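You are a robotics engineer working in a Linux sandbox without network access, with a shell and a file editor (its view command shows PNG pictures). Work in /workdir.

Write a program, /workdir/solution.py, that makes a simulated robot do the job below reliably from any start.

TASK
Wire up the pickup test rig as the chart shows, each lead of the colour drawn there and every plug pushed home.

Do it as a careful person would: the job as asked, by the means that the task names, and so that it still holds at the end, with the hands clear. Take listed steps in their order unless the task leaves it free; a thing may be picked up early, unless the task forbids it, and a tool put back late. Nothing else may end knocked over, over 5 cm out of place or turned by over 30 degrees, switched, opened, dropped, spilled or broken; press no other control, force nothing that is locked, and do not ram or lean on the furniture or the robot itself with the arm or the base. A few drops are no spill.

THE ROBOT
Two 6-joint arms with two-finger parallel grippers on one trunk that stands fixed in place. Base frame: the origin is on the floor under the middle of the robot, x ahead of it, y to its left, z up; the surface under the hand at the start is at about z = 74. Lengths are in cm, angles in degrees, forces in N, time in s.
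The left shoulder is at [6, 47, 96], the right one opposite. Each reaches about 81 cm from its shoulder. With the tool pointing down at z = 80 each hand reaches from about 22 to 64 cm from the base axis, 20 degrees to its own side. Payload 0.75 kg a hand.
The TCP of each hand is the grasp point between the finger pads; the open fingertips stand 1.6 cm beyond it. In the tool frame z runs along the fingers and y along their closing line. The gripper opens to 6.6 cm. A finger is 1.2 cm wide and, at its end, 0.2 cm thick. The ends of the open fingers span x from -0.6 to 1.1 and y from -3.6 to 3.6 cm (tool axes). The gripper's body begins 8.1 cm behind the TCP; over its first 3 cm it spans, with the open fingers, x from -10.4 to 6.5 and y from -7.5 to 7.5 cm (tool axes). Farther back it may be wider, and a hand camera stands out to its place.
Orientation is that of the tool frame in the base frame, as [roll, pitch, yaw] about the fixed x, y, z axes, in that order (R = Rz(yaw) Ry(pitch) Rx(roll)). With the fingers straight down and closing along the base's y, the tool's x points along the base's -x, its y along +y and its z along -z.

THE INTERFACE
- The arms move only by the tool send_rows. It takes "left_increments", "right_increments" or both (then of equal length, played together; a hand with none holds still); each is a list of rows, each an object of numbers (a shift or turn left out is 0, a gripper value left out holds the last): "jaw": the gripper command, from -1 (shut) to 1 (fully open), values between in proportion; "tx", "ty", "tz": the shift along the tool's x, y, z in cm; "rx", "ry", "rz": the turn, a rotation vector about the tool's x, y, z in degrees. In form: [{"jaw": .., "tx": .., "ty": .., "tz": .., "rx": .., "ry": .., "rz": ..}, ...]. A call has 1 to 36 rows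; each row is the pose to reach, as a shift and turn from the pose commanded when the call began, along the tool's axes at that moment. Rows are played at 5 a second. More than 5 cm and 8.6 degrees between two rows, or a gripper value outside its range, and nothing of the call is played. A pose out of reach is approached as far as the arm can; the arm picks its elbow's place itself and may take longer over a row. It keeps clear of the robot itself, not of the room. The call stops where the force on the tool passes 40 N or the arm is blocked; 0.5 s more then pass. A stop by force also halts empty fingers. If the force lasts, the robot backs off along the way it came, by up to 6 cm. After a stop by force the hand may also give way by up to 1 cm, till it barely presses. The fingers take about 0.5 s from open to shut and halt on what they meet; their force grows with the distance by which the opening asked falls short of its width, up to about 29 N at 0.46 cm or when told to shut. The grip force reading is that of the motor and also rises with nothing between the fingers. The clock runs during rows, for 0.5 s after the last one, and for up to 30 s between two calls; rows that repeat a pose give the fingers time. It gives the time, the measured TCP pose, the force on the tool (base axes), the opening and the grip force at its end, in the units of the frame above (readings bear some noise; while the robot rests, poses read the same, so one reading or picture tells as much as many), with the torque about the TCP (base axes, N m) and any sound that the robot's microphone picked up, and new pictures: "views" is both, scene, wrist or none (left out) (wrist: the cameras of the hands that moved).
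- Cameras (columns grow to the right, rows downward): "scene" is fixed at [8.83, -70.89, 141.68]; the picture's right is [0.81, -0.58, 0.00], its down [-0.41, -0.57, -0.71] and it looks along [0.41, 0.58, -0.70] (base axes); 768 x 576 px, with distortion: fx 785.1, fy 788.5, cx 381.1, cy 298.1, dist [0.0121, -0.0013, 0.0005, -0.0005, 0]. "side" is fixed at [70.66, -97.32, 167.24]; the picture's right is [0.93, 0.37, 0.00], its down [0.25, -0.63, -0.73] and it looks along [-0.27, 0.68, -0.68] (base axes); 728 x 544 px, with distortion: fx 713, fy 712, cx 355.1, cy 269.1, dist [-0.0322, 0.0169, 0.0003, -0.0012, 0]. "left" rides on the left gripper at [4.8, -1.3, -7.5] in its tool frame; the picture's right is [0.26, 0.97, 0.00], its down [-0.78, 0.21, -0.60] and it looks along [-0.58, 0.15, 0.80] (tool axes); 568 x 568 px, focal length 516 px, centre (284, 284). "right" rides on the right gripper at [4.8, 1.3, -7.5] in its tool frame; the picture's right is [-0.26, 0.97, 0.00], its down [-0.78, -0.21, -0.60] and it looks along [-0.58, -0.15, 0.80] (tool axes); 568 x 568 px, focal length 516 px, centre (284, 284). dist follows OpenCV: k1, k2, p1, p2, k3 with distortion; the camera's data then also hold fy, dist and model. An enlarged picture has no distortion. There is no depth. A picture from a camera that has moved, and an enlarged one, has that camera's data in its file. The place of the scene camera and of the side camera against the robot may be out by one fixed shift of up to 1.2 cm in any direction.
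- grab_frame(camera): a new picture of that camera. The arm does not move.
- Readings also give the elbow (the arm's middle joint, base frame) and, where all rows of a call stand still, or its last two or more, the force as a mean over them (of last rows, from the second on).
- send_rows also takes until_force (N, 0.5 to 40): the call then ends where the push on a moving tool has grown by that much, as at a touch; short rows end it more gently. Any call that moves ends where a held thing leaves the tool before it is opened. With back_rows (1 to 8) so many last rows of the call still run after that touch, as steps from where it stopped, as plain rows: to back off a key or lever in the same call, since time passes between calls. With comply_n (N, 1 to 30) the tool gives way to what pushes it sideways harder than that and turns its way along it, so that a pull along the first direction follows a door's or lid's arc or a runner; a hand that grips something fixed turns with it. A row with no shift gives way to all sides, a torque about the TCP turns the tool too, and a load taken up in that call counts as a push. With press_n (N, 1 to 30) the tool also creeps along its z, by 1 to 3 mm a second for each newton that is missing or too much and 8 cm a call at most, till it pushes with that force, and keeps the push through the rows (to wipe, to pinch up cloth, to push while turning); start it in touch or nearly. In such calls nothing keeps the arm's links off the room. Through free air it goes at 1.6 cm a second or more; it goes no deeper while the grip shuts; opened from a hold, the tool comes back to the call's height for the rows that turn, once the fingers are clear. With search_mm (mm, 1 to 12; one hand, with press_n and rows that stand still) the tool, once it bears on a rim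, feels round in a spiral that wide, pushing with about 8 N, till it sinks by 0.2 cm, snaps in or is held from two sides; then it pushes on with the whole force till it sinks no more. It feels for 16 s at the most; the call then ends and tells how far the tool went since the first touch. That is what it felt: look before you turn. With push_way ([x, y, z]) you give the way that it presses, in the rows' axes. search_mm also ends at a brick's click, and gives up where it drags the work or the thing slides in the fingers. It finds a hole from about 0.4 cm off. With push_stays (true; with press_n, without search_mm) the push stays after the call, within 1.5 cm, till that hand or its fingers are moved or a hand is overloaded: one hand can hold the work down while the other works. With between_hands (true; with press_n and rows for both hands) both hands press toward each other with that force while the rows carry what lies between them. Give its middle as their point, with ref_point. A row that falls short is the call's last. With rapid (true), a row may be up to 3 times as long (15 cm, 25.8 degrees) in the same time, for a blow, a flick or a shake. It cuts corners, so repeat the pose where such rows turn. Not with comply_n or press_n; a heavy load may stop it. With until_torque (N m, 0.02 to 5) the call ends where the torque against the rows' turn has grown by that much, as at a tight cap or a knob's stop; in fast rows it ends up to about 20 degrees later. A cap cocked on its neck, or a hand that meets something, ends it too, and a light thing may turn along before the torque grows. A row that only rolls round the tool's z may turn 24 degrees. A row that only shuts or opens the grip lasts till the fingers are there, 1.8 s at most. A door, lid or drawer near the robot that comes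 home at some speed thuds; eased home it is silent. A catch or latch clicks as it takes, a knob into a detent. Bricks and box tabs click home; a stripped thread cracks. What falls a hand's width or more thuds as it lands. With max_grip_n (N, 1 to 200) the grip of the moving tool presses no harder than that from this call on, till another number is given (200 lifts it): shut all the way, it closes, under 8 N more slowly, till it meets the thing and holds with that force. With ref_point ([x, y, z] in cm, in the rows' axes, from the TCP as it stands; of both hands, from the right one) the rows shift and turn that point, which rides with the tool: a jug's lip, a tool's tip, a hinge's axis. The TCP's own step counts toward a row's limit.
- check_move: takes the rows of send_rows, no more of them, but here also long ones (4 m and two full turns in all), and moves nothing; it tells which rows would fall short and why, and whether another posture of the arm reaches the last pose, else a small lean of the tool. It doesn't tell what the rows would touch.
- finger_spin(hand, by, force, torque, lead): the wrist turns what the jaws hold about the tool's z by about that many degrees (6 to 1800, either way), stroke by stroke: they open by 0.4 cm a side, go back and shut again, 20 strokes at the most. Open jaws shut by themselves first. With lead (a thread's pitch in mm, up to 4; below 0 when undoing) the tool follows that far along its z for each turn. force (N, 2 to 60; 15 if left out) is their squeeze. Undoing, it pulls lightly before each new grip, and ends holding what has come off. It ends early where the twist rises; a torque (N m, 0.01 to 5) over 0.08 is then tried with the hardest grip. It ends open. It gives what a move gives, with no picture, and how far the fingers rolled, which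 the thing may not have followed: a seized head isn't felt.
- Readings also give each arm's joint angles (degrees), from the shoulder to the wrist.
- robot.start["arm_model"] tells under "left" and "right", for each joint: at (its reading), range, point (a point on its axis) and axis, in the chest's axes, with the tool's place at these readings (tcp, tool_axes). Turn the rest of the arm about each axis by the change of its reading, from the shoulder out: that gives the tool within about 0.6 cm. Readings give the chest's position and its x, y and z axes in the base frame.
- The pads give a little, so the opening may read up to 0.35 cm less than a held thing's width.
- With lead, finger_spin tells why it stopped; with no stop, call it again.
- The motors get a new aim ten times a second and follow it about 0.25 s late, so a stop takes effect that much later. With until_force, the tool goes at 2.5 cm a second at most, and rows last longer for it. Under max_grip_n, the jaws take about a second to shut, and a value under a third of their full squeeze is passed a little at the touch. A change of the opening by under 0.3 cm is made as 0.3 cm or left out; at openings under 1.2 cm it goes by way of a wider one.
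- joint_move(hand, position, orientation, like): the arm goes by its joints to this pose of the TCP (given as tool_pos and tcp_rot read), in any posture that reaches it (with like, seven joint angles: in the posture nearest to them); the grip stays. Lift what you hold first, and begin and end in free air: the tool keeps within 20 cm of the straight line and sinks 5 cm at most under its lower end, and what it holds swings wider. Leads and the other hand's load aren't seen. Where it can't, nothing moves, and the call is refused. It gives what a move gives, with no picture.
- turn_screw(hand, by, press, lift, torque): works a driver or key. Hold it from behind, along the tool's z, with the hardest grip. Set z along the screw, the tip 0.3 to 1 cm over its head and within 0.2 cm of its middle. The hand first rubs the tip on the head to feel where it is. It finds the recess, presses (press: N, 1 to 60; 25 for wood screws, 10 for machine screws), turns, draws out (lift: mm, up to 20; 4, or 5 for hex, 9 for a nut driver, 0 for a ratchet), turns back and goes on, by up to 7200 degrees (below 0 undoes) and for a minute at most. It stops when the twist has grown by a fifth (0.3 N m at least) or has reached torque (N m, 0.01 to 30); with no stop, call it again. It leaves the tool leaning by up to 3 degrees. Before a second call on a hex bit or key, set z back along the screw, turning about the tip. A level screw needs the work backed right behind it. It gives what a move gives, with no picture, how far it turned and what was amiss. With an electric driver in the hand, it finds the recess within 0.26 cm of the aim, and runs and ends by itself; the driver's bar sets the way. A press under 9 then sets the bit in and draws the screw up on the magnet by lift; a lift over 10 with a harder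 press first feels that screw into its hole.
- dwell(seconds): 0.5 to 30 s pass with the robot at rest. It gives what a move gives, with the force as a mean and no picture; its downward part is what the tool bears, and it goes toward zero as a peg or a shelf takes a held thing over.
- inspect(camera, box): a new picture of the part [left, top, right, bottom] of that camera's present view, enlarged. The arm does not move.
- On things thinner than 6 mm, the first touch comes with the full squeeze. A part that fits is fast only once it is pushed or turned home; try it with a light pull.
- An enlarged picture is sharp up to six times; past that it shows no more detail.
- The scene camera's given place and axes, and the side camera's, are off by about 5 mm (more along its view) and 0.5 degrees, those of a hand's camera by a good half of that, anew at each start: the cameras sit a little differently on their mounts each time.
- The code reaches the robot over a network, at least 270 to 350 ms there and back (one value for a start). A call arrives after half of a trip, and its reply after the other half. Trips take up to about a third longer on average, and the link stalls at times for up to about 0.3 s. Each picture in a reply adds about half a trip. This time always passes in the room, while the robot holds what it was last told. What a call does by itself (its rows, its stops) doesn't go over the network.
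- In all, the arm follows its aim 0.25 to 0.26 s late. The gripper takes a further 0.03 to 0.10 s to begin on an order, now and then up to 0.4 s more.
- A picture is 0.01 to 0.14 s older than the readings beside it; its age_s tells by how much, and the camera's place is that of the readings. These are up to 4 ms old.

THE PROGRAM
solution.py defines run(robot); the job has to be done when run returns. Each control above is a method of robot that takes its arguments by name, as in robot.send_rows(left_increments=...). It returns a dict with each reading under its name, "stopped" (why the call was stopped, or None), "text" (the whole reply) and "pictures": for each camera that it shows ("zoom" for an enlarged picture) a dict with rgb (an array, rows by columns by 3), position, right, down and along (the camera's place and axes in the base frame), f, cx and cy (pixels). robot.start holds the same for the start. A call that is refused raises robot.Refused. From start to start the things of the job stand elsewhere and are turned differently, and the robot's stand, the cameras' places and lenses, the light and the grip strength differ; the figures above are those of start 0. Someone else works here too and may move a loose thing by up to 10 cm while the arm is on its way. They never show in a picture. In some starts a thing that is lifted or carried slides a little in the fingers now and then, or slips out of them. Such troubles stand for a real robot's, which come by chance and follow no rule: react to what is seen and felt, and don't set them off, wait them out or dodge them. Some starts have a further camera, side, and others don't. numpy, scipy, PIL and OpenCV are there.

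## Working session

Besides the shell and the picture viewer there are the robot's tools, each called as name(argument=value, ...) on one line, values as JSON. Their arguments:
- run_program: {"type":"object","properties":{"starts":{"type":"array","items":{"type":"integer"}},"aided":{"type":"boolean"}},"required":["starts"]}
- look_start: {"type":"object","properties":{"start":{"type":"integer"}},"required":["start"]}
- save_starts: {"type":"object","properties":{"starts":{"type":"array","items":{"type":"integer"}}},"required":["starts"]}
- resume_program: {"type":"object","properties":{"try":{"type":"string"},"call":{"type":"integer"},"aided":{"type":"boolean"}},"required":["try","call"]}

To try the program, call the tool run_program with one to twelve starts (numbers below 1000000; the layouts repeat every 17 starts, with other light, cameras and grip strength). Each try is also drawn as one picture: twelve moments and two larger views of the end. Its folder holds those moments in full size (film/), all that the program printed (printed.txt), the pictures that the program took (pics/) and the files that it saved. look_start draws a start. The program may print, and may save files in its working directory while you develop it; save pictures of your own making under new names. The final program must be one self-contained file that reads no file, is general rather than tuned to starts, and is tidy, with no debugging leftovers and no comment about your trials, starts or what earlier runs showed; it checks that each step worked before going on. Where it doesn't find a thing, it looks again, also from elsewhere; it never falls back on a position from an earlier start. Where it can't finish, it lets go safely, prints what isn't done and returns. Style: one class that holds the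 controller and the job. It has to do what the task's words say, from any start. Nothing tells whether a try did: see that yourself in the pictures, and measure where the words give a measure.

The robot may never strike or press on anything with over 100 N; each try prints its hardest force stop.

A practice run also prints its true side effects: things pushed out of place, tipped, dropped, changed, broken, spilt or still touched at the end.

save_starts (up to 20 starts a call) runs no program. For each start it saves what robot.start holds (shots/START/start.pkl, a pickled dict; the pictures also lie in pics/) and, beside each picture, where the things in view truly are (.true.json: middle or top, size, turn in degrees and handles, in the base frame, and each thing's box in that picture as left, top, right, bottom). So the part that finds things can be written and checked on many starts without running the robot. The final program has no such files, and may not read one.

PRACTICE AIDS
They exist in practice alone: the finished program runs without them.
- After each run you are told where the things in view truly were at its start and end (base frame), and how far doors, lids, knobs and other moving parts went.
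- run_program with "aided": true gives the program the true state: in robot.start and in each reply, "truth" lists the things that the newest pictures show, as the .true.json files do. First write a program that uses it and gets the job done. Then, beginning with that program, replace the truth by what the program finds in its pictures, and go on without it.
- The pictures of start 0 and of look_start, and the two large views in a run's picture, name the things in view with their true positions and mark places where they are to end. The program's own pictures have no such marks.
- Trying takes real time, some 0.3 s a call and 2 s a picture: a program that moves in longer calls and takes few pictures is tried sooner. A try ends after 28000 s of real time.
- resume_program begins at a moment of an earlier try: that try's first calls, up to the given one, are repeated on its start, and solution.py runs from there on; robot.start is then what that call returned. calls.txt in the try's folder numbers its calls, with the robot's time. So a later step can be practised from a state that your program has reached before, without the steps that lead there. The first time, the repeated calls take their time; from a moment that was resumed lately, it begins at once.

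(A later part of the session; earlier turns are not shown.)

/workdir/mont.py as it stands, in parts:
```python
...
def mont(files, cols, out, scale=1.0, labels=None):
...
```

```bash
cd /workdir; ls; ls dev runs; cat runs/007_start0/say.txt; ls runs/007_start0 runs/007_start0/views
```

```text
dev
mont.py
pics
runs
shots
solution.py
start0
view
dev:
build.py
core.py
e1.py
e2.py
e3.py
e4.py
e5.py
e6.py
ik.py
kin.py
lib0.py
m1.py
m10.py
m2.py
m3.py
m4.py
m5.py
m6.py
m7.py
m8.py
m9.py
obs0.pkl
obs4.pkl
off.py
plug.py
rigs.pkl
vis.py

runs:
002_start0
003_start0
003_start1
003_start12
003_start16
003_start5
003_start7
004_start0
004_start4
005_start0
006_start0
006_start16
006_start7
007_start0
[17.1  46.21 75.23 53.02 59.3  77.19] ([array([19.01, 44.13, 78.37, 50.45, 56.95, 76.39]), array([  19.01,   44.13,   78.37, -129.55,  -56.95, -103.61])], np.float64(50.48075033261364))
1  t 94.6 [54.43, 17.39, 82.66] [177.0, -45.3, -89.2] F [-7.7, 1.6, 1.1] w 3.2 0.0 q [17.4, 46.9, 0.0, 74.2, 53.4, 59.5, 77.9] None
  settle [ 0.18 -0.02  0.32]
  settle [-0.14 -0.   -0.07]
  settle [ 0.08 -0.11  0.13]
  settle [-0.02 -0.03 -0.02]
view 1 call 6
[(array([52.28, 16.34, 74.6 ]), np.float64(4.617717457933872), 0.6529725790023804)]
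  settle [ 0.01  0.   -0.47]
  settle [ 0.02 -0.01  0.04]
view 2 call 9
[(array([52.25, 16.29, 74.6 ]), np.float64(4.6144948951754845), 0.6175046563148499)]
  settle [-0.01 -0.06 -1.46]
  settle [ 0.09 -0.1  -0.05]
  settle [-0.09 -0.02  0.01]
13 dz 1 t 108.8 [53.91, 17.58, 76.63] [176.3, -44.7, -90.2] F [3.5, -0.4, -2.9] w 3.2 0.0 q [17.3, 53.7, 0.0, 73.5, 55.4, 57.1, 71.9] None
  settle [-0.02  0.06 -0.46]
  settle [-0.    0.08 -0.01]
  settle [ 0.01  0.08 -0.01]
16 dz 0.5 t 112.7 [53.86, 17.57, 76.19] [176.3, -44.7, -90.5] F [7.2, -2.2, -2.4] w 3.22 0.2 q [17.3, 54.4, 0.0, 73.2, 55.5, 57.0, 71.4] None
  settle [ 0.03  0.07 -0.26]
  settle [-0.06 -0.05 -0.24]
  settle [-0.1  -0.05 -0.24]
19 dz 0.25 t 116.6 [54.04, 17.69, 76.15] [176.2, -45.2, -90.6] F [-11.1, 6.2, 13.4] w 3.08 0.1 q [17.1, 54.8, 0.0, 72.7, 55.8, 57.6, 71.1] None
  settle [-0.13 -0.03 -0.38]
  settle [-0.15 -0.03 -0.37]
  settle [-0.17 -0.04 -0.37]
22 dz 0.1 t 120.6 [54.06, 17.7, 76.15] [175.9, -45.5, -90.5] F [-15.5, 9.3, 19.2] w 3.01 0.1 q [16.9, 55.1, 0.0, 72.1, 55.9, 58.1, 71.1] None
  settle [-0.17 -0.04 -0.47]
  settle [-0.16 -0.04 -0.47]
  settle [-0.18 -0.03 -0.47]
25 dz 0 t 124.5 [54.1, 17.69, 76.15] [175.8, -45.5, -90.5] F [-16.3, 11.6, 20.5] w 2.95 0.1 q [16.9, 55.2, 0.0, 71.9, 55.8, 58.3, 71.3] None
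  settle [-0.2  -0.03 -0.57]
  settle [-0.22 -0.02 -0.56]
  settle [-0.24 -0.04 -0.58]
28 dz -0.1 t 128.5 [54.16, 17.7, 76.16] [175.7, -45.5, -90.4] F [-20.1, 14.8, 23.4] w 2.89 0.0 q [16.9, 55.3, 0.0, 71.7, 55.8, 58.4, 71.3] None
view 3 call 29
31 closed t 131.7 [54.77, 17.64, 76.16] [176.7, -45.4, -90.4] F [-7.7, 6.6, 14.2] w 1.1 29.1 q [16.9, 55.7, 0.0, 70.7, 55.7, 57.7, 71.8] None
view 4 call 32
dump state1.pkl after call 32
[[-0.06 -1.   -0.07 53.23]
 [-0.73  0.09 -0.67 17.06]
 [ 0.68  0.01 -0.74 75.9 ]
 [ 0.    0.    0.    1.  ]]
33 lifted t 134.6 [53.36, 17.07, 84.49] [-176.3, -46.0, -96.2] F [7.9, -1.3, -2.8] w 1.1 29.3 q [18.0, 42.4, 0.0, 79.4, 55.3, 57.1, 72.0] None
view 5 call 34
[ 36.    37.06  86.98  63.14  20.81 -73.72]
37 turned t 142.2 [51.84, 6.17, 86.38] [-174.7, 48.4, 126.3] F [0.1, 0.4, 1.2] w 1.1 29.1 q [35.8, 36.7, 0.0, 87.6, 62.5, 20.9, -73.4] None
view 6 call 38
  settle [ 0.08 -0.37 -2.93]
  settle [-0.08  0.09 -0.22]
  settle [ 0.06  0.08 -0.05]
  settle [0.09 0.06 0.06]
  settle [ 0.07 -0.01  0.1 ]
view 7 call 46
view 8 call 47
dump state2.pkl after call 49
runs/007_start0:
calls.txt
film
film.png
log.pkl
pics
printed.txt
say.txt
solution.py
state1.pkl
state2.pkl
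views

runs/007_start0/views:
001.pkl
001.png
002.pkl
002.png
003.pkl
003.png
004.pkl
004.png
005.pkl
005.png
006.pkl
006.png
007.pkl
007.png
008.pkl
008.png
```

```bash
cd /workdir/dev; cat lib0.py ik.py core.py e6.py
```

```text
import numpy as np, cv2, pickle, time, os
from scipy.spatial.transform import Rotation as Rot

def unit(v):
    v=np.asarray(v,float); return v/np.linalg.norm(v)
def pose(R,p):
    T=np.eye(4); T[:3,:3]=R; T[:3,3]=p; return T
def inv(T):
    return pose(T[:3,:3].T,-T[:3,:3].T@T[:3,3])
def rotv(v): return Rot.from_rotvec(v).as_matrix()
def rpy(a): return Rot.from_euler('xyz',a,degrees=True).as_matrix()
def lean(az,tilt):
    """tool pointing toward azimuth az, tilt from straight down; tilt>0: camera underneath"""
    return rotv([0,0,np.radians(az)])@rotv([0,-np.radians(tilt),0])@np.diag([-1.,1,-1])

def say(*a):
    with open('say.txt','a') as f: print(*a,file=f)
np.set_printoptions(precision=2,suppress=True,linewidth=170)
class Rec:
    def __init__(s,robot):
        s.r=robot; s.log=[]; s.last=dict(robot.start); s.log.append(('start',{},s.strip(robot.start)))
    def strip(s,o):
        o=dict(o); o['pictures']={c:{k:v for k,v in p.items() if k!='rgb'} for c,p in o.get('pictures',{}).items()}; return o
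    def call(s,name,**k):
        o=getattr(s.r,name)(**k); s.log.append((name,k,s.strip(o)))
        s.last.update({a:b for a,b in o.items() if a!='pictures'})
        return o
    def save(s): pickle.dump(s.log,open('log.pkl','wb'))
    def T(s,h): return pose(rpy(s.last[h+'_tcp_rot']),s.last[h+'_tool_pos'])
    def rows(s,D,jaw=None,cm=3.5,deg=7,hold=0):
        rv=Rot.from_matrix(D[:3,:3]).as_rotvec(degrees=True); t=D[:3,3]
        n=max(1,int(np.ceil(max(np.linalg.norm(t)/cm,np.linalg.norm(rv)/deg))))
        out=[]
        for f in list(np.arange(1,n+1)/n)+[1]*hold:
            r=dict(zip(('tx','ty','tz','rx','ry','rz'),map(float,np.r_[t*f,rv*f])))
            if jaw is not None: r['jaw']=jaw
            out.append(r)
        return out
    def go(s,h,T,jaw=None,cm=3.5,deg=7,hold=1,**k):
        D=inv(s.T(h))@T
        return s.call('send_rows',**{h+'_increments':s.rows(D,jaw,cm,deg,hold)},**k)
    def shift(s,h,d,jaw=None,cm=3.5,hold=1,**k):
        T=s.T(h); T[:3,3]+=d
        return s.go(h,T,jaw,cm=cm,hold=hold,**k)
    def jaw(s,h,j,n=1,**k):
        return s.call('send_rows',**{h+'_increments':[{'jaw':j}]*n},**k)
    def show(s,h,tag=''):
        l=s.last
        say(len(s.log)-1,tag,'t',l['time'],l[h+'_tool_pos'],l[h+'_tcp_rot'],'F',l[h+'_contact_force'],'w',l[h+'_gripper_width'],l[h+'_grip_force'],'q',l[h+'_joint angles'],l['stopped'])
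from lib0 import *
SH={'left':np.array([6,47,96.]),'right':np.array([6,-47,96.])}
SG={'left':np.array([-1,1,1,-1,1,-1]),'right':np.ones(6)}
L1=np.hypot(5.955,30); OFF=np.arctan2(5.955,30); L2=30.0; L3=19.975
LO=np.array([-175,-104,2,-175,-105,-175]); HI=np.array([175,70,178,175,126,175])
def Rz(a): return rotv([0,0,a])
def Ry(a): return rotv([0,a,0])
def fk(h,q):
    a=np.radians(q)*SG[h]; A=Rz(a[0])@Ry(a[1]); B=A@Ry(a[2]); C=B@Rz(a[3])@Ry(a[4])@Rz(a[5])
    return pose(C,SH[h]+A@[5.955,0,30]+B[:,2]*L2+C[:,2]*L3)
def ik(h,T):
    """both wrist postures, elbow up; and the wrist's distance"""
    w=T[:3,3]-L3*T[:3,2]-SH[h]; d=np.linalg.norm(w)
    a1=np.arctan2(w[1],w[0]); dd=min(d,L1+L2-1e-6)
    bend=np.pi-np.arccos(np.clip((L1**2+L2**2-dd**2)/(2*L1*L2),-1,1))
    a2=np.arctan2(np.hypot(w[0],w[1]),w[2])-np.arctan2(L2*np.sin(bend),L1+L2*np.cos(bend))-OFF; a3=bend+OFF
    W=(Rz(a1)@Ry(a2+a3)).T@T[:3,:3]
    a5=np.arccos(np.clip(W[2,2],-1,1)); a4=np.arctan2(W[1,2],W[0,2]); a6=np.arctan2(W[2,1],-W[2,0])
    wrap=lambda x:(x+np.pi)%(2*np.pi)-np.pi
    return [np.degrees([a1,a2,a3,a4,a5,a6])*SG[h],np.degrees([a1,a2,a3,wrap(a4+np.pi),-a5,wrap(a6+np.pi)])*SG[h]],d
def q6(o,h): return np.array(o[h+'_joint angles'])[[0,1,3,4,5,6]]
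from lib0 import *
from ik import *
from vis import *
TABLE=74.0
SIDE={'left':1,'right':-1}
BAND=np.array([.1,.68,.42,.2,.22,.25]); SAG=np.array([0,-.14,-.11,-.8,-.3,0])
STIFF=np.array([.75,4.6,4.0,.18,.65,.18])
def links(h,q):
    a=np.radians(q)*SG[h]; A0=Rz(a[0]); A=A0@Ry(a[1]); B=A@Ry(a[2]); B2=B@Rz(a[3]); C=B2@Ry(a[4])@Rz(a[5])
    p1=SH[h]; p2=p1+A@[5.955,0,30]; p3=p2+B[:,2]*L2
    return np.array([A0[:,2],A[:,1],A[:,1],B[:,2],B2[:,1],C[:,2]])*SG[h][:,None],np.array([p1,p1,p2,p2,p3,p3]),pose(C,p3+C[:,2]*L3)
def jac(h,q,point=(0,0,0)):
    ax,pt,T=links(h,q); p=T[:3,:3]@point+T[:3,3]
    return np.r_[np.radians(np.cross(ax,p-pt)).T,ax.T]
def grav(h,q):
    ax,pt,T=links(h,q); p1,p2,p3=pt[1],pt[2],pt[4]
    ms=[(0.8,p1+.7*(p2-p1),1),(0.35,p2+.35*(p3-p2),2),(0.42,p2+.83*(p3-p2),3),(0.75,p3+.47*(T[:3,3]-p3)+T[:3,:3]@[-.7,0,0],5)]
    return np.array([sum(np.cross(c-pt[j],[0,0,-9.81*m])@ax[j] for m,c,k in ms if k>=j) for j in range(6)])/100
def twist(A,B):
    return np.r_[B[:3,3]-A[:3,3],Rot.from_matrix(B[:3,:3]@A[:3,:3].T).as_rotvec(degrees=True)]
def small(x): return pose(rotv(np.radians(x[:3])),x[3:6])
def row(D,jaw=None):
    r=dict(zip(('tx','ty','tz','rx','ry','rz'),map(float,np.r_[D[:3,3],Rot.from_matrix(D[:3,:3]).as_rotvec(degrees=True)])))
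    if jaw is not None: r['jaw']=float(jaw)
    return r
def jaw_for(w): return float(np.clip(2*w/6.6-1,-1,1))
class Core(Rec):
    def __init__(s,robot):
        Rec.__init__(s,robot)
        s.cal={h:np.zeros(18) for h in SH}; s.obs={h:[] for h in SH}
        s.cmd={h:s.q(h)+SAG*grav(h,s.q(h)) for h in SH}; s.bias={h:np.zeros(6) for h in SH}; s.way={h:np.zeros(6) for h in SH}
        s.mount={h:inv(s.T(h))@View(robot.start['pictures'][h]).T for h in SH} if len(robot.start.get('pictures',{}))>2 else None
    STATE=('cal','obs','cmd','bias','way','mount','rig')
    def dump(s,name): pickle.dump({k:getattr(s,k) for k in s.STATE},open(name,'wb')); say('dump',name,'after call',len(s.log)-1)
    def restore(s,f): s.__dict__.update(pickle.load(open(f,'rb')))
    def q(s,h):
        q=q6(s.last,h); J=jac(h,q); W=np.r_[[100]*3,[30]*3]
        return q+np.linalg.lstsq(np.r_[J*W[:,None],30*np.eye(6)],np.r_[twist(fk(h,q),s.T(h))*W,np.zeros(6)],rcond=None)[0]
    def base(s,h,x=None):
        x=s.cal[h] if x is None else x
        C=pose(np.eye(3),[45,0,TOP]); return C@small(x[12:18])@inv(C)
    def tool(s,h,q=None,x=None):
        x=s.cal[h] if x is None else x
        return s.base(h,x)@fk(h,(s.q(h) if q is None else q)+x[:6])
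    def camera(s,h,q,Tc,x=None):
        x=s.cal[h] if x is None else x
        return s.tool(h,q,x)@inv(fk(h,q))@Tc@small(x[6:12])
    def solve(s,h,T,near=None,reach=59.8):
        qs,d=ik(h,inv(s.base(h))@T); near=s.q(h) if near is None else near
        qs=[q-s.cal[h][:6] for q in qs]; qs=[q for q in qs if (q>LO+4).all() and (q<HI-4).all()]
        return min(qs,key=lambda q:np.abs(q-near)@[0,0,0,1,1,.5]) if qs and 15<d<reach else None
    def place(s,h,q,p,point=(0,0,0)):
        q=q.copy()
        for _ in range(8):
            T=s.tool(h,q); J=jac(h,q,point)[:3,:3]; e=p-T[:3,:3]@point-T[:3,3]
            if np.linalg.norm(e)<.002: break
            q[:3]+=np.clip(np.linalg.solve(J.T@J+1e-4*np.eye(3),J.T@e),-12,12); q[2]=max(q[2],24)
        return q
    def play(s,h,cs,jaw=None,hold=1,**k):
        cs=list(cs)+[cs[-1]]*hold
        for i in range(0,len(cs),36):
            part=cs[i:i+36]; T=inv(fk(h,s.cmd[h]))
            o=s.call('send_rows',**{h+'_increments':[row(T@fk(h,c),jaw) for c in part]},**k); s.cmd[h]=part[-1].copy()
            if o['stopped'] or 'out of reach' in o['text']:
                say('STOP',o['stopped'],[l for l in o['text'].split('\n') if 'reach' in l]); s.cmd[h]=s.q(h); break
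        return o
    def pace(s,h,cs,cm=3.5,deg=7.5):
        cs=np.array([s.cmd[h],*cs]); Ts=[fk(h,c) for c in cs]
        d=[twist(a,b) for a,b in zip(Ts,Ts[1:])]
        cost=np.r_[0,np.cumsum([max(np.linalg.norm(t[:3])/cm,np.linalg.norm(t[3:])/deg,np.abs(b-a).max()/12,1e-9) for t,a,b in zip(d,cs,cs[1:])])]
        n=int(np.ceil(cost[-1])); at=np.linspace(0,cost[-1],n+1)[1:]
        if n>2: at=np.r_[at[0]/2,at[:-1],(at[-2]+at[-1]*2)/3,at[-1]]
        return [np.array([np.interp(t,cost,cs[:,j]) for j in range(6)]) for t in at]
    def travel(s,h,qs,jaw=None,cm=3.5,tol=None,hold=1,**k):
        q=s.q(h); way=s.way[h].copy(); cs=[]; prev=q.copy()
        for t in qs:
            d=t-prev; m=np.abs(d)>(np.array([.02,.03,.03,.25,.15,.25]) if tol is None else tol); way[m]=np.sign(d[m]); prev[m]=t[m]
            cs.append(t+SAG*grav(h,t)+way*BAND+s.bias[h])
        still=(prev==q)
        for c in cs: c[still]=s.cmd[h][still]
        o=s.play(h,s.pace(h,cs,cm),jaw,hold,**k)
        if not o['stopped']:
            q=s.q(h); s.way[h]=way
            if np.abs(q-qs[-1]).max()>6: say('POSTURE',q,qs[-1])
            else: s.bias[h]=np.where(still,s.bias[h],np.clip(s.cmd[h]-q-SAG*grav(h,q)-way*BAND,-1,1))
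        return o
    def route(s,h,q1,via=(),point=(0,0,0),turn=(0,1)):
        """wrist joints go evenly; the point follows the polyline"""
        q0=s.q(h); at=lambda q:(s.tool(h,q)@[*point,1])[:3]
        P=np.array([at(q0),*via,at(q1)]); L=np.r_[0,np.cumsum(np.linalg.norm(np.diff(P,axis=0),axis=1)+1e-6)]
        n=int(max(L[-1]/1.5,np.abs(q1-q0)[3:].max()/4/(turn[1]-turn[0]),1)); out=[]; q=q0
        for f in np.arange(1,n+1)/n:
            g=np.clip((f-turn[0])/(turn[1]-turn[0]),0,1)
            q=s.place(h,np.r_[q[:3],q0[3:]+(q1-q0)[3:]*g],np.array([np.interp(f*L[-1],L,P[:,i]) for i in range(3)]),point); out.append(q)
        out[-1]=q1; return out
    def line(s,h,q1):
        q0=s.q(h); n=int(np.abs(q1-q0).max()/4)+1
        return [q0+(q1-q0)*k/n for k in range(1,n+1)]
    def settle(s,h,p,point=(0,0,0),wrist=None,tol=.06,n=5):
        for k in range(n):
            q=s.q(h); e=p-(s.tool(h,q)@[*point,1])[:3]
            say('  settle',e)
            if np.linalg.norm(e)<tol: break
            if wrist is not None: q[3:]=np.where(np.abs(wrist-q[3:])>.6,wrist,q[3:])
            s.travel(h,[s.place(h,q,p,point)])
    def look(s,h,o=None,box=None):
        if box is not None: p=s.call('inspect',camera=h,box=[int(b) for b in box])['pictures']['zoom']
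        else: p=(o or s.call('grab_frame',camera=h))['pictures'][h]
        v=View(p); v.q=s.q(h); v.raw=v.T; v.h=h; v.T=s.camera(h,v.q,v.raw); v.tool=v.T@inv(s.mount[h]@small(s.cal[h][6:12]))
        s.nview=getattr(s,'nview',0)+1; os.makedirs('views',exist_ok=True)
        pickle.dump(dict(v.__dict__,rgb=None,call=len(s.log)-1,w=s.last[h+'_gripper_width']),open(f'views/{s.nview:03d}.pkl','wb')); cv2.imwrite(f'views/{s.nview:03d}.png',v.rgb[:,:,::-1])
        say('view',s.nview,'call',len(s.log)-1)
        return v
    def learn(s,h,v,max_deg):
        X=sockets(s.rig); sp=ring_spots(v,s.rig,(19,22)); M=match_sockets(v,X,sp,max_deg,1.0)
        if len(M)<4: say('few',len(M)); return False
        I,J=np.array(M).T; s.obs[h].append((v.q,v.raw,X[I],(sp[J,:2]-v.c)/v.f))
        def f(x):
            r=[]
            for q,raw,X,n in s.obs[h]:
                T=s.camera(h,q,raw,x); d=(X-T[:3,3])@T[:3,:3]; r.append((d[:,:2]/d[:,2:]-n).ravel()*516/.5)
            r=np.concatenate(r); r=np.sign(r)*np.sqrt(2*np.log1p(r*r/8)*4)
            return np.r_[r,x/np.r_[.5,.25,.25,3,3,3,[.25]*3,[.3]*3,.3,.3,.7,1.5,1.5,1]]
        e0=f(s.cal[h])[-18-2*len(I):-18]; r=least_squares(f,s.cal[h],method='lm'); s.cal[h]=r.x
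        say('learn',h,len(M),'before',round(np.sqrt((e0**2).mean())/2,2),'rms',round(r.fun[:-18].std()/2,2),r.x); return True
    def aimed(s,h,aim,dist,turn,tilt):
        r=aim-SH[h]; Rm=lean(np.degrees(np.arctan2(r[1],r[0]))+turn,tilt); C=s.mount[h]
        return pose(Rm,aim-dist*(Rm@C[:3,2])-Rm@C[:3,3])
    def calibrate(s,h):
        sg=SIDE[h]
        for turn,tilt in [(0,0),(-50,-12),(-100,-28),(0,18),(50,-12),(100,-28)]:
            for back in (0,3,6,9,12):
                aim=np.array([*s.rig,TOP]); aim[:2]+=unit(SH[h][:2]-s.rig)*(back+2)
                T=s.aimed(h,aim,27,turn*sg,tilt); q=s.solve(h,T,near=np.array([0,0,0,0,60,0]),reach=58.5)
                if q is not None: break
            else: say('skip',turn,tilt); continue
            o=s.travel(h,s.line(h,q),hold=2,views='wrist'); s.show(h,f'cal {turn} {tilt} {back} {s.q(h)-q}')
            s.learn(h,s.look(h,o),9 if len(s.obs[h])<3 else 4)
    def park(s,h):
        q=s.solve(h,pose(lean(0,0),[36,62*SIDE[h],105]),near=np.array([0,0,0,0,60,0])); s.travel(h,s.line(h,q),cm=4.5)
    def sync(s,h):
        q=s.cmd[h]; T=fk(h,q)
        s.call('joint_move',hand=h,position=list(T[:3,3]),orientation=list(Rot.from_matrix(T[:3,:3]).as_euler('xyz',degrees=True)),like=[q[0],q[1],0,*q[2:]])
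    def setup(s):
        for h in SH: s.park(h); s.sync(h)
        v=View(s.call('grab_frame',camera='scene')['pictures']['scene']); c,_=rig_rough(v)
        sp=ring_spots(v,c,(16,19)); M=match_sockets(v,sockets(c),sp,3); I,J=np.array(M).T
        s.rig=c+(v.hit(sp[J,:2],TOP)-sockets(c)[I]).mean(0)[:2]; say('rig',s.rig,len(M))
def run(robot):
    s=Core(robot); s.restore('/workdir/runs/006_start0/state.pkl'); h='left'
    c=np.array([*(s.rig+[12.5,23.2]),74.6]); yaw=266; G=np.array([.05,0,1.15]); TH=42
    Rm=lean(yaw+180,-TH); T=pose(Rm,c+[0,0,7]-Rm@G); q=s.solve(h,T); say(q,ik(h,T))
    s.travel(h,s.route(h,q,[c+[0,0,16]],G,(0,.8)),jaw=jaw_for(3.2)); s.show(h)
    for dz in (7,2.5):
        Rm=lean(yaw+180,-TH); q=s.solve(h,pose(Rm,c+[0,0,dz]-Rm@G)); s.travel(h,s.route(h,q)); s.settle(h,c+[0,0,dz],G,q[3:],.1); v=s.look(h)
        P=lying_plugs(v,'blue',c,(5,5),res=12); say(P)
        c,y,_=min(P,key=lambda p:np.linalg.norm(p[0]-c)); yaw=np.degrees(y)
    s.call('inspect',camera='side',box=[430,130,560,260])
    for dz in (1,.5,.25,.1,0,-.1):
        s.settle(h,c+[0,0,dz],G,None,.04,3); s.show(h,f'dz {dz}')
    s.look(h); s.call('inspect',camera='side',box=[430,130,560,260])
    s.play(h,[s.cmd[h]],jaw=-1,hold=3); s.show(h,'closed'); s.look(h); s.dump('state1.pkl'); say(s.tool(h))
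    q=s.place(h,s.q(h),c+[0,0,10],G); s.travel(h,s.route(h,q)); s.show(h,'lifted'); s.look(h); s.call('grab_frame',camera='side'); s.call('grab_frame',camera='scene')
    S=sockets(s.rig)[0]; Rm=lean(-60,90-TH); q=s.solve(h,pose(Rm,S+[0,0,7]-Rm@G)); say(q)
    s.travel(h,s.route(h,q,[],G)); s.show(h,'turned'); s.look(h); s.call('grab_frame',camera='side'); s.call('grab_frame',camera='scene')
    s.settle(h,S+[0,0,4],G,q[3:]); s.look(h); s.look(h,box=[170,40,390,260]); s.call('inspect',camera='side',box=[400,140,560,300]); s.call('grab_frame',camera='scene')
    s.dump('state2.pkl'); s.save()
```

```bash
cd /workdir; cat dev/vis.py dev/plug.py dev/off.py mont.py; ls runs/007_start0/pics; cat runs/007_start0/printed.txt | tail -20
```

```text
from lib0 import *
from scipy.optimize import least_squares
from scipy import ndimage as ndi
SOCK={'pN':(10.6,11),'pM':(10.6,0),'pB':(10.6,-11),'sN':(0,3.6),'sM':(0,-1.2),'sB':(0,-6),'sO':(0,-12),'bat':(0,12.5),
      'aP':(-10.8,13.4),'aI':(-10.8,8.6),'tO':(-10.8,2.4),'tI':(-10.8,-2.4),'vO':(-10.8,-8.6),'vI':(-10.8,-13.4)}
TOP=78.8
class View:
    def __init__(s,p):
        s.rgb=p['rgb']; s.T=pose(np.array([p['right'],p['down'],p['along']]).T,p['position'])
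        U,_,V=np.linalg.svd(s.T[:3,:3]); s.T[:3,:3]=U@V
        s.f=np.array([p['f'],p.get('fy',p['f'])],float); s.c=np.array([p['cx'],p['cy']],float)-.5
        if 'dist' in p:
            K=np.array([[s.f[0],0,s.c[0]],[0,s.f[1],s.c[1]],[0,0,1]]); s.rgb=cv2.undistort(s.rgb,K,np.array(p['dist'],float))
    def project(s,X,T=None):
        T=s.T if T is None else T
        d=(np.asarray(X,float)-T[:3,3])@T[:3,:3]
        return d[...,:2]/np.maximum(d[...,2:],1e-3)*s.f+s.c
    def ray(s,uv,T=None):
        T=s.T if T is None else T
        uv=np.asarray(uv,float)
        return np.concatenate([(uv-s.c)/s.f,np.ones(uv.shape[:-1]+(1,))],-1)@T[:3,:3].T
    def hit(s,uv,z,T=None):
        T=s.T if T is None else T
        d=s.ray(uv,T); return T[:3,3]+d*((z-T[2,3])/d[...,2:])
    def plan(s,centre,half,z,res):
        """top view: pixel (row i, col j) lies at centre-half+(i,j)/res in x,y"""
        n=(2*np.array(half)*res).astype(int)+1
        X=np.stack([*np.meshgrid(centre[0]-half[0]+np.arange(n[0])/res,centre[1]-half[1]+np.arange(n[1])/res,indexing='ij'),np.full(n,z)],-1)
        uv=s.project(X).astype(np.float32); H,W=s.rgb.shape[:2]
        ok=(uv[...,0]>0)&(uv[...,0]<W-1)&(uv[...,1]>0)&(uv[...,1]<H-1)
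        return cv2.remap(s.rgb,uv[...,0],uv[...,1],cv2.INTER_LINEAR,borderMode=cv2.BORDER_REPLICATE).astype(np.float32),ok,X
def disc(r0,r1,res):
    n=int(r1*res+1); r=np.hypot(*np.mgrid[-n:n+1,-n:n+1])
    k=np.clip(r1*res-r+.5,0,1)*(np.clip(r-r0*res+.5,0,1) if r0 else 1)
    return (k/k.sum()).astype(np.float32)
def ring_spots(v,centre,half,res=16):
    im,ok,X=v.plan(centre,half,TOP,res)
    g=im.min(2); F=lambda a,k:cv2.filter2D(a,-1,k)
    ring=disc(.38,.6,res); m=F(g,ring); sd=np.sqrt(np.maximum(F(g*g,ring)-m*m,0))
    hole=F(g,disc(0,.2,res)); sat=F(im.max(2)-g,ring)
    sc=(m-hole)/(sd+.06*m+.15*sat+2)*(F(ok.astype(np.float32),ring)>.99)
    pk=np.argwhere((sc==ndi.maximum_filter(sc,res))&(sc>1.6))
    out=[]
    for i,j in pk:
        r=int(.42*res)
        if min(i,j)<r or i+r>=g.shape[0] or j+r>=g.shape[1]: continue
        w=np.clip(m[i,j]-.25*(m[i,j]-hole[i,j])-g[i-r:i+r+1,j-r:j+r+1],0,.5*(m[i,j]-hole[i,j]))*(np.hypot(*np.mgrid[-r:r+1,-r:r+1])<=r)
        out.append([*v.project((X[i-r:i+r+1,j-r:j+r+1]*w[...,None]).sum((0,1))/w.sum()),sc[i,j]])
    return np.array(out).reshape(-1,3)
def nudge(T,x):
    return pose(rotv(x[:3])@T[:3,:3],T[:3,3]+x[3:6])
def fit_camera(v,X,uv,sig_rot,sig_pos,px=.4):
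    f=lambda x:np.r_[(v.project(X,nudge(v.T,x))-uv).ravel()/px,x[:3]/np.radians(sig_rot),x[3:]/sig_pos]
    r=least_squares(f,np.zeros(6)); return nudge(v.T,r.x),r
def match_sockets(v,X,spots,max_deg=9,tol=.8):
    """pair the seen rings with the rig's sockets by turning the camera"""
    if len(spots)<2: return []
    a=X-v.T[:3,3]; dist=np.linalg.norm(a,axis=1); a=a/dist[:,None]
    b=v.ray(spots[:,:2]); b/=np.linalg.norm(b,axis=1)[:,None]
    I,J=np.nonzero(a@b.T>np.cos(np.radians(max_deg))); best=(0,[])
    for m in range(len(I)):
        for n in range(m):
            if I[m]==I[n] or J[m]==J[n]: continue
            A,B=a[[I[m],I[n]]],b[[J[m],J[n]]]
            if abs(np.linalg.norm(A[0]-A[1])/np.linalg.norm(B[0]-B[1])-1)>.1: continue
            U,_,V=np.linalg.svd(A.T@B); Rm=U@np.diag([1,1,np.linalg.det(U@V)])@V
            ang=np.degrees(np.arccos(np.clip((np.trace(Rm)-1)/2,-1,1)))
            if ang>max_deg: continue
            e=np.linalg.norm(a[:,None]-(b@Rm.T)[None],axis=2)*dist[:,None]
            k=e.argmin(1); e=e.min(1); good=e<tol
            s=((1-.4*e[good]/tol)*np.minimum(spots[k[good],2],4)).sum()-.1*ang
            if s>best[0]: best=(s,[(i,k[i]) for i in np.nonzero(good)[0]])
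    return best[1]
def rig_rough(v):
    im,ok,X=v.plan((45,0),(35,35),TOP,4)
    r,g,b=np.moveaxis(cv2.GaussianBlur(im,(0,0),1)+4,2,0)
    ms=[(g>1.2*r)&(g>1.1*b),(b>1.35*g)&(r>1.08*g),(r>1.45*g)&(g>1.7*b)]
    k=np.ones((25,33),np.float32)/825
    sc=sum(np.roll(cv2.filter2D((m&ok).astype(np.float32),-1,k),int(-dy*4),1) for m,dy in zip(ms,(11,0,-11)))
    i,j=np.unravel_index(cv2.GaussianBlur(sc,(0,0),3).argmax(),sc.shape)
    return X[i,j,:2]+[10.8,0],sc[i,j]
def sockets(c,yaw=0):
    P=np.array([(*p,0) for p in SOCK.values()]); return P@rotv([0,0,yaw]).T+[c[0],c[1],TOP]
from vis import *
COLOURS=('blue','yellow','red','green','black')
def ramp(x,a,b): return np.clip((x-a)/(b-a),0,1)
def paint(im,colour,wood):
    L=np.log(im+4.)-np.log(np.asarray(wood)+4.); u=L[...,0]-L[...,1]; w=L[...,2]-L[...,1]
    if colour=='red': return ramp(u,.25,.65)*ramp(w,-.35,-.05)
    if colour=='yellow': return ramp(w,-.2,-.55)*ramp(np.abs(u),.32,.2)
    if colour=='green': return ramp(u,-.3,-.65)*ramp(w,.5,.25)
    if colour=='blue': return ramp(w,.5,.85)*ramp(u,-.25,-.5)
    return ramp(L.max(-1),-.25,-.65)*ramp(np.abs(u+.15),.45,.3)*ramp(L[...,0],-.6,-1.0)
def wood_colour(im,ok):
    L=np.log(im[ok]+4.); u=L[:,0]-L[:,1]; w=L[:,2]-L[:,1]
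    m=(u>.02)&(u<.35)&(w<-.12)&(w>-.75)&(L[:,1]>np.log(85))
    return np.median(im[ok][m],0) if m.sum()>50 else np.array([175.,150,105])
def plug_kernel(yaw,res):
    n=int(4.2*res); x,y=np.mgrid[-n:n+1,-n:n+1]/res
    a=x*np.cos(yaw)+y*np.sin(yaw); b=np.abs(y*np.cos(yaw)-x*np.sin(yaw))
    box=lambda a0,a1,b0,b1:np.clip((a-a0)*res+.5,0,1)*np.clip((a1-a)*res+.5,0,1)*(np.clip((b-b0)*res+.5,0,1) if b0 else 1)*np.clip((b1-b)*res+.5,0,1)
    parts=[(box(-1.3,1.3,0,.6),.8),(box(-3.0,-1.3,0,.22),.2),(box(-1.3,1.3,.62,1.05),-.5),(box(1.35,2.2,0,.8),-.4),(box(-2.3,-1.4,.42,.9),-.2)]
    return sum(k*w/k.sum() for k,w in parts).astype(np.float32)
def lying_plugs(v,colour,centre,half,z=74.6,least=.55,res=8,mask=None):
    im,ok,X=v.plan(centre,half,z,res)
    if mask is not None: ok&=mask(X)
    m=(paint(im,colour,wood_colour(im,ok))*ok).astype(np.float32); m[~ok]=.4
    yaws=np.radians(np.arange(0,360,7.5)); S=np.array([cv2.filter2D(m,-1,plug_kernel(a,res)) for a in yaws]); best=S.max(0)
    out=[]
    for i,j in np.argwhere((best==ndi.maximum_filter(best,int(1.6*res)))&(best>least)):
        k=S[:,i,j].argmax(); top=lambda a,b,c:.5*(a-c)/min(a-2*b+c,-1e-6)
        if not(0<i<best.shape[0]-1 and 0<j<best.shape[1]-1): continue
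        p=X[i,j]+np.array([top(*S[k,i-1:i+2,j]),top(*S[k,i,j-1:j+2]),0])/res
        yaw=yaws[k]+np.radians(7.5)*top(*S[[k-1,k,(k+1)%len(yaws)],i-1:i+2,j-1:j+2].max((1,2)))
        out.append((p,yaw,float(best[i,j])))
    return out
import json,sys,glob
sys.path.insert(0,'/workdir')
from mont import mont
from lib0 import *
from scipy.optimize import least_squares
np.set_printoptions(precision=3,suppress=True,linewidth=170)
def load(f):
    p=json.load(open(f[:-3]+'json')); p={k:(np.array(v) if isinstance(v,list) else v) for k,v in p.items()}
    p['rgb']=cv2.imread(f)[:,:,::-1].copy(); return p
def camR(p): return np.array([p['right'],p['down'],p['along']]).T
def proj(p,X):
    d=(np.asarray(X,float)-p['position'])@camR(p)
    return d[...,:2]/d[...,2:]*p['f']+[p['cx'],p['cy']]
def ray(p,uv):
    uv=np.asarray(uv,float); d=np.concatenate([(uv-[p['cx'],p['cy']])/p['f'],np.ones(uv.shape[:-1]+(1,))],-1)
    return d@camR(p).T
def hit(p,uv,z):
    d=ray(p,uv); return p['position']+d*((z-p['position'][2])/d[...,2:])
def tri(ps,uvs):
    A=np.zeros((3,3)); b=np.zeros(3)
    for p,uv in zip(ps,uvs):
        d=unit(ray(p,uv)); M=np.eye(3)-np.outer(d,d); A+=M; b+=M@p['position']
    return np.linalg.solve(A,b)
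def loadv(run,n):
    import vis
    v=vis.View.__new__(vis.View); v.__dict__.update(pickle.load(open(f'{run}/views/{n:03d}.pkl','rb'))); v.rgb=cv2.imread(f'{run}/views/{n:03d}.png')[:,:,::-1].copy(); return v
def savei(f,im): cv2.imwrite(f,np.clip(im,0,255).astype(np.uint8)[:,:,::-1])
import sys, cv2, numpy as np
def mont(files, cols, out, scale=1.0, labels=None):
    ims=[cv2.imread(f) if isinstance(f,str) else f for f in files]
    ims=[cv2.resize(i,None,fx=scale,fy=scale,interpolation=cv2.INTER_AREA if scale<1 else cv2.INTER_CUBIC) for i in ims]
    h=max(i.shape[0] for i in ims); w=max(i.shape[1] for i in ims)
    rows=(len(ims)+cols-1)//cols
    M=np.zeros((rows*h,cols*w,3),np.uint8)
    for k,i in enumerate(ims):
        r,c=divmod(k,cols); M[r*h:r*h+i.shape[0],c*w:c*w+i.shape[1]]=i
        if labels: cv2.putText(M,str(labels[k]),(c*w+5,r*h+20),0,0.6,(0,255,255),2)
    cv2.imwrite(out,M)
046_left.json
046_left.png
049_left.json
049_left.png
050_zoom.json
050_zoom.png
073_left.json
073_left.png
074_zoom.json
074_zoom.png
076_left.json
076_left.png
079_left.json
079_left.png
080_side.json
080_side.png
081_scene.json
081_scene.png
083_left.json
083_left.png
084_side.json
084_side.png
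085_scene.json
085_scene.png
091_left.json
091_left.png
092_zoom.json
092_zoom.png
094_zoom.json
094_zoom.png
095_scene.json
095_scene.png
```

View /workdir/runs/007_start0/film.png

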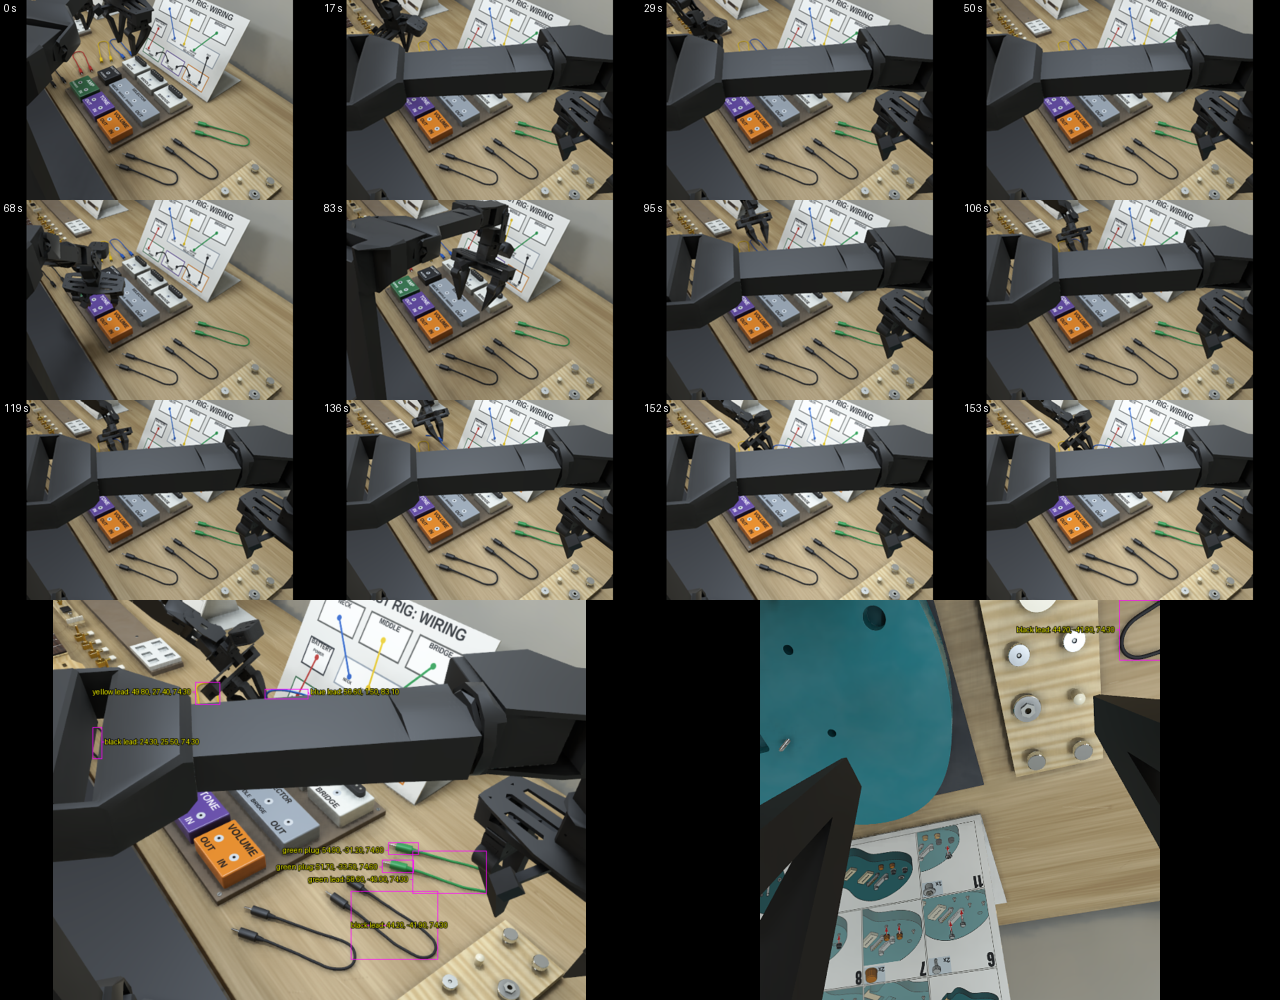

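```bash
cd /workdir; python3 -c "
from mont import mont
P='runs/007_start0/pics/'
mont([P+x+'.png' for x in ['049_left','073_left','076_left','079_left','083_left','091_left']],3,'view/a.png',0.9)
mont([P+x+'.png' for x in ['074_zoom','080_side','084_side','092_zoom','094_zoom']],3,'view/b.png',0.75)
"
```

```text
(no output)
```

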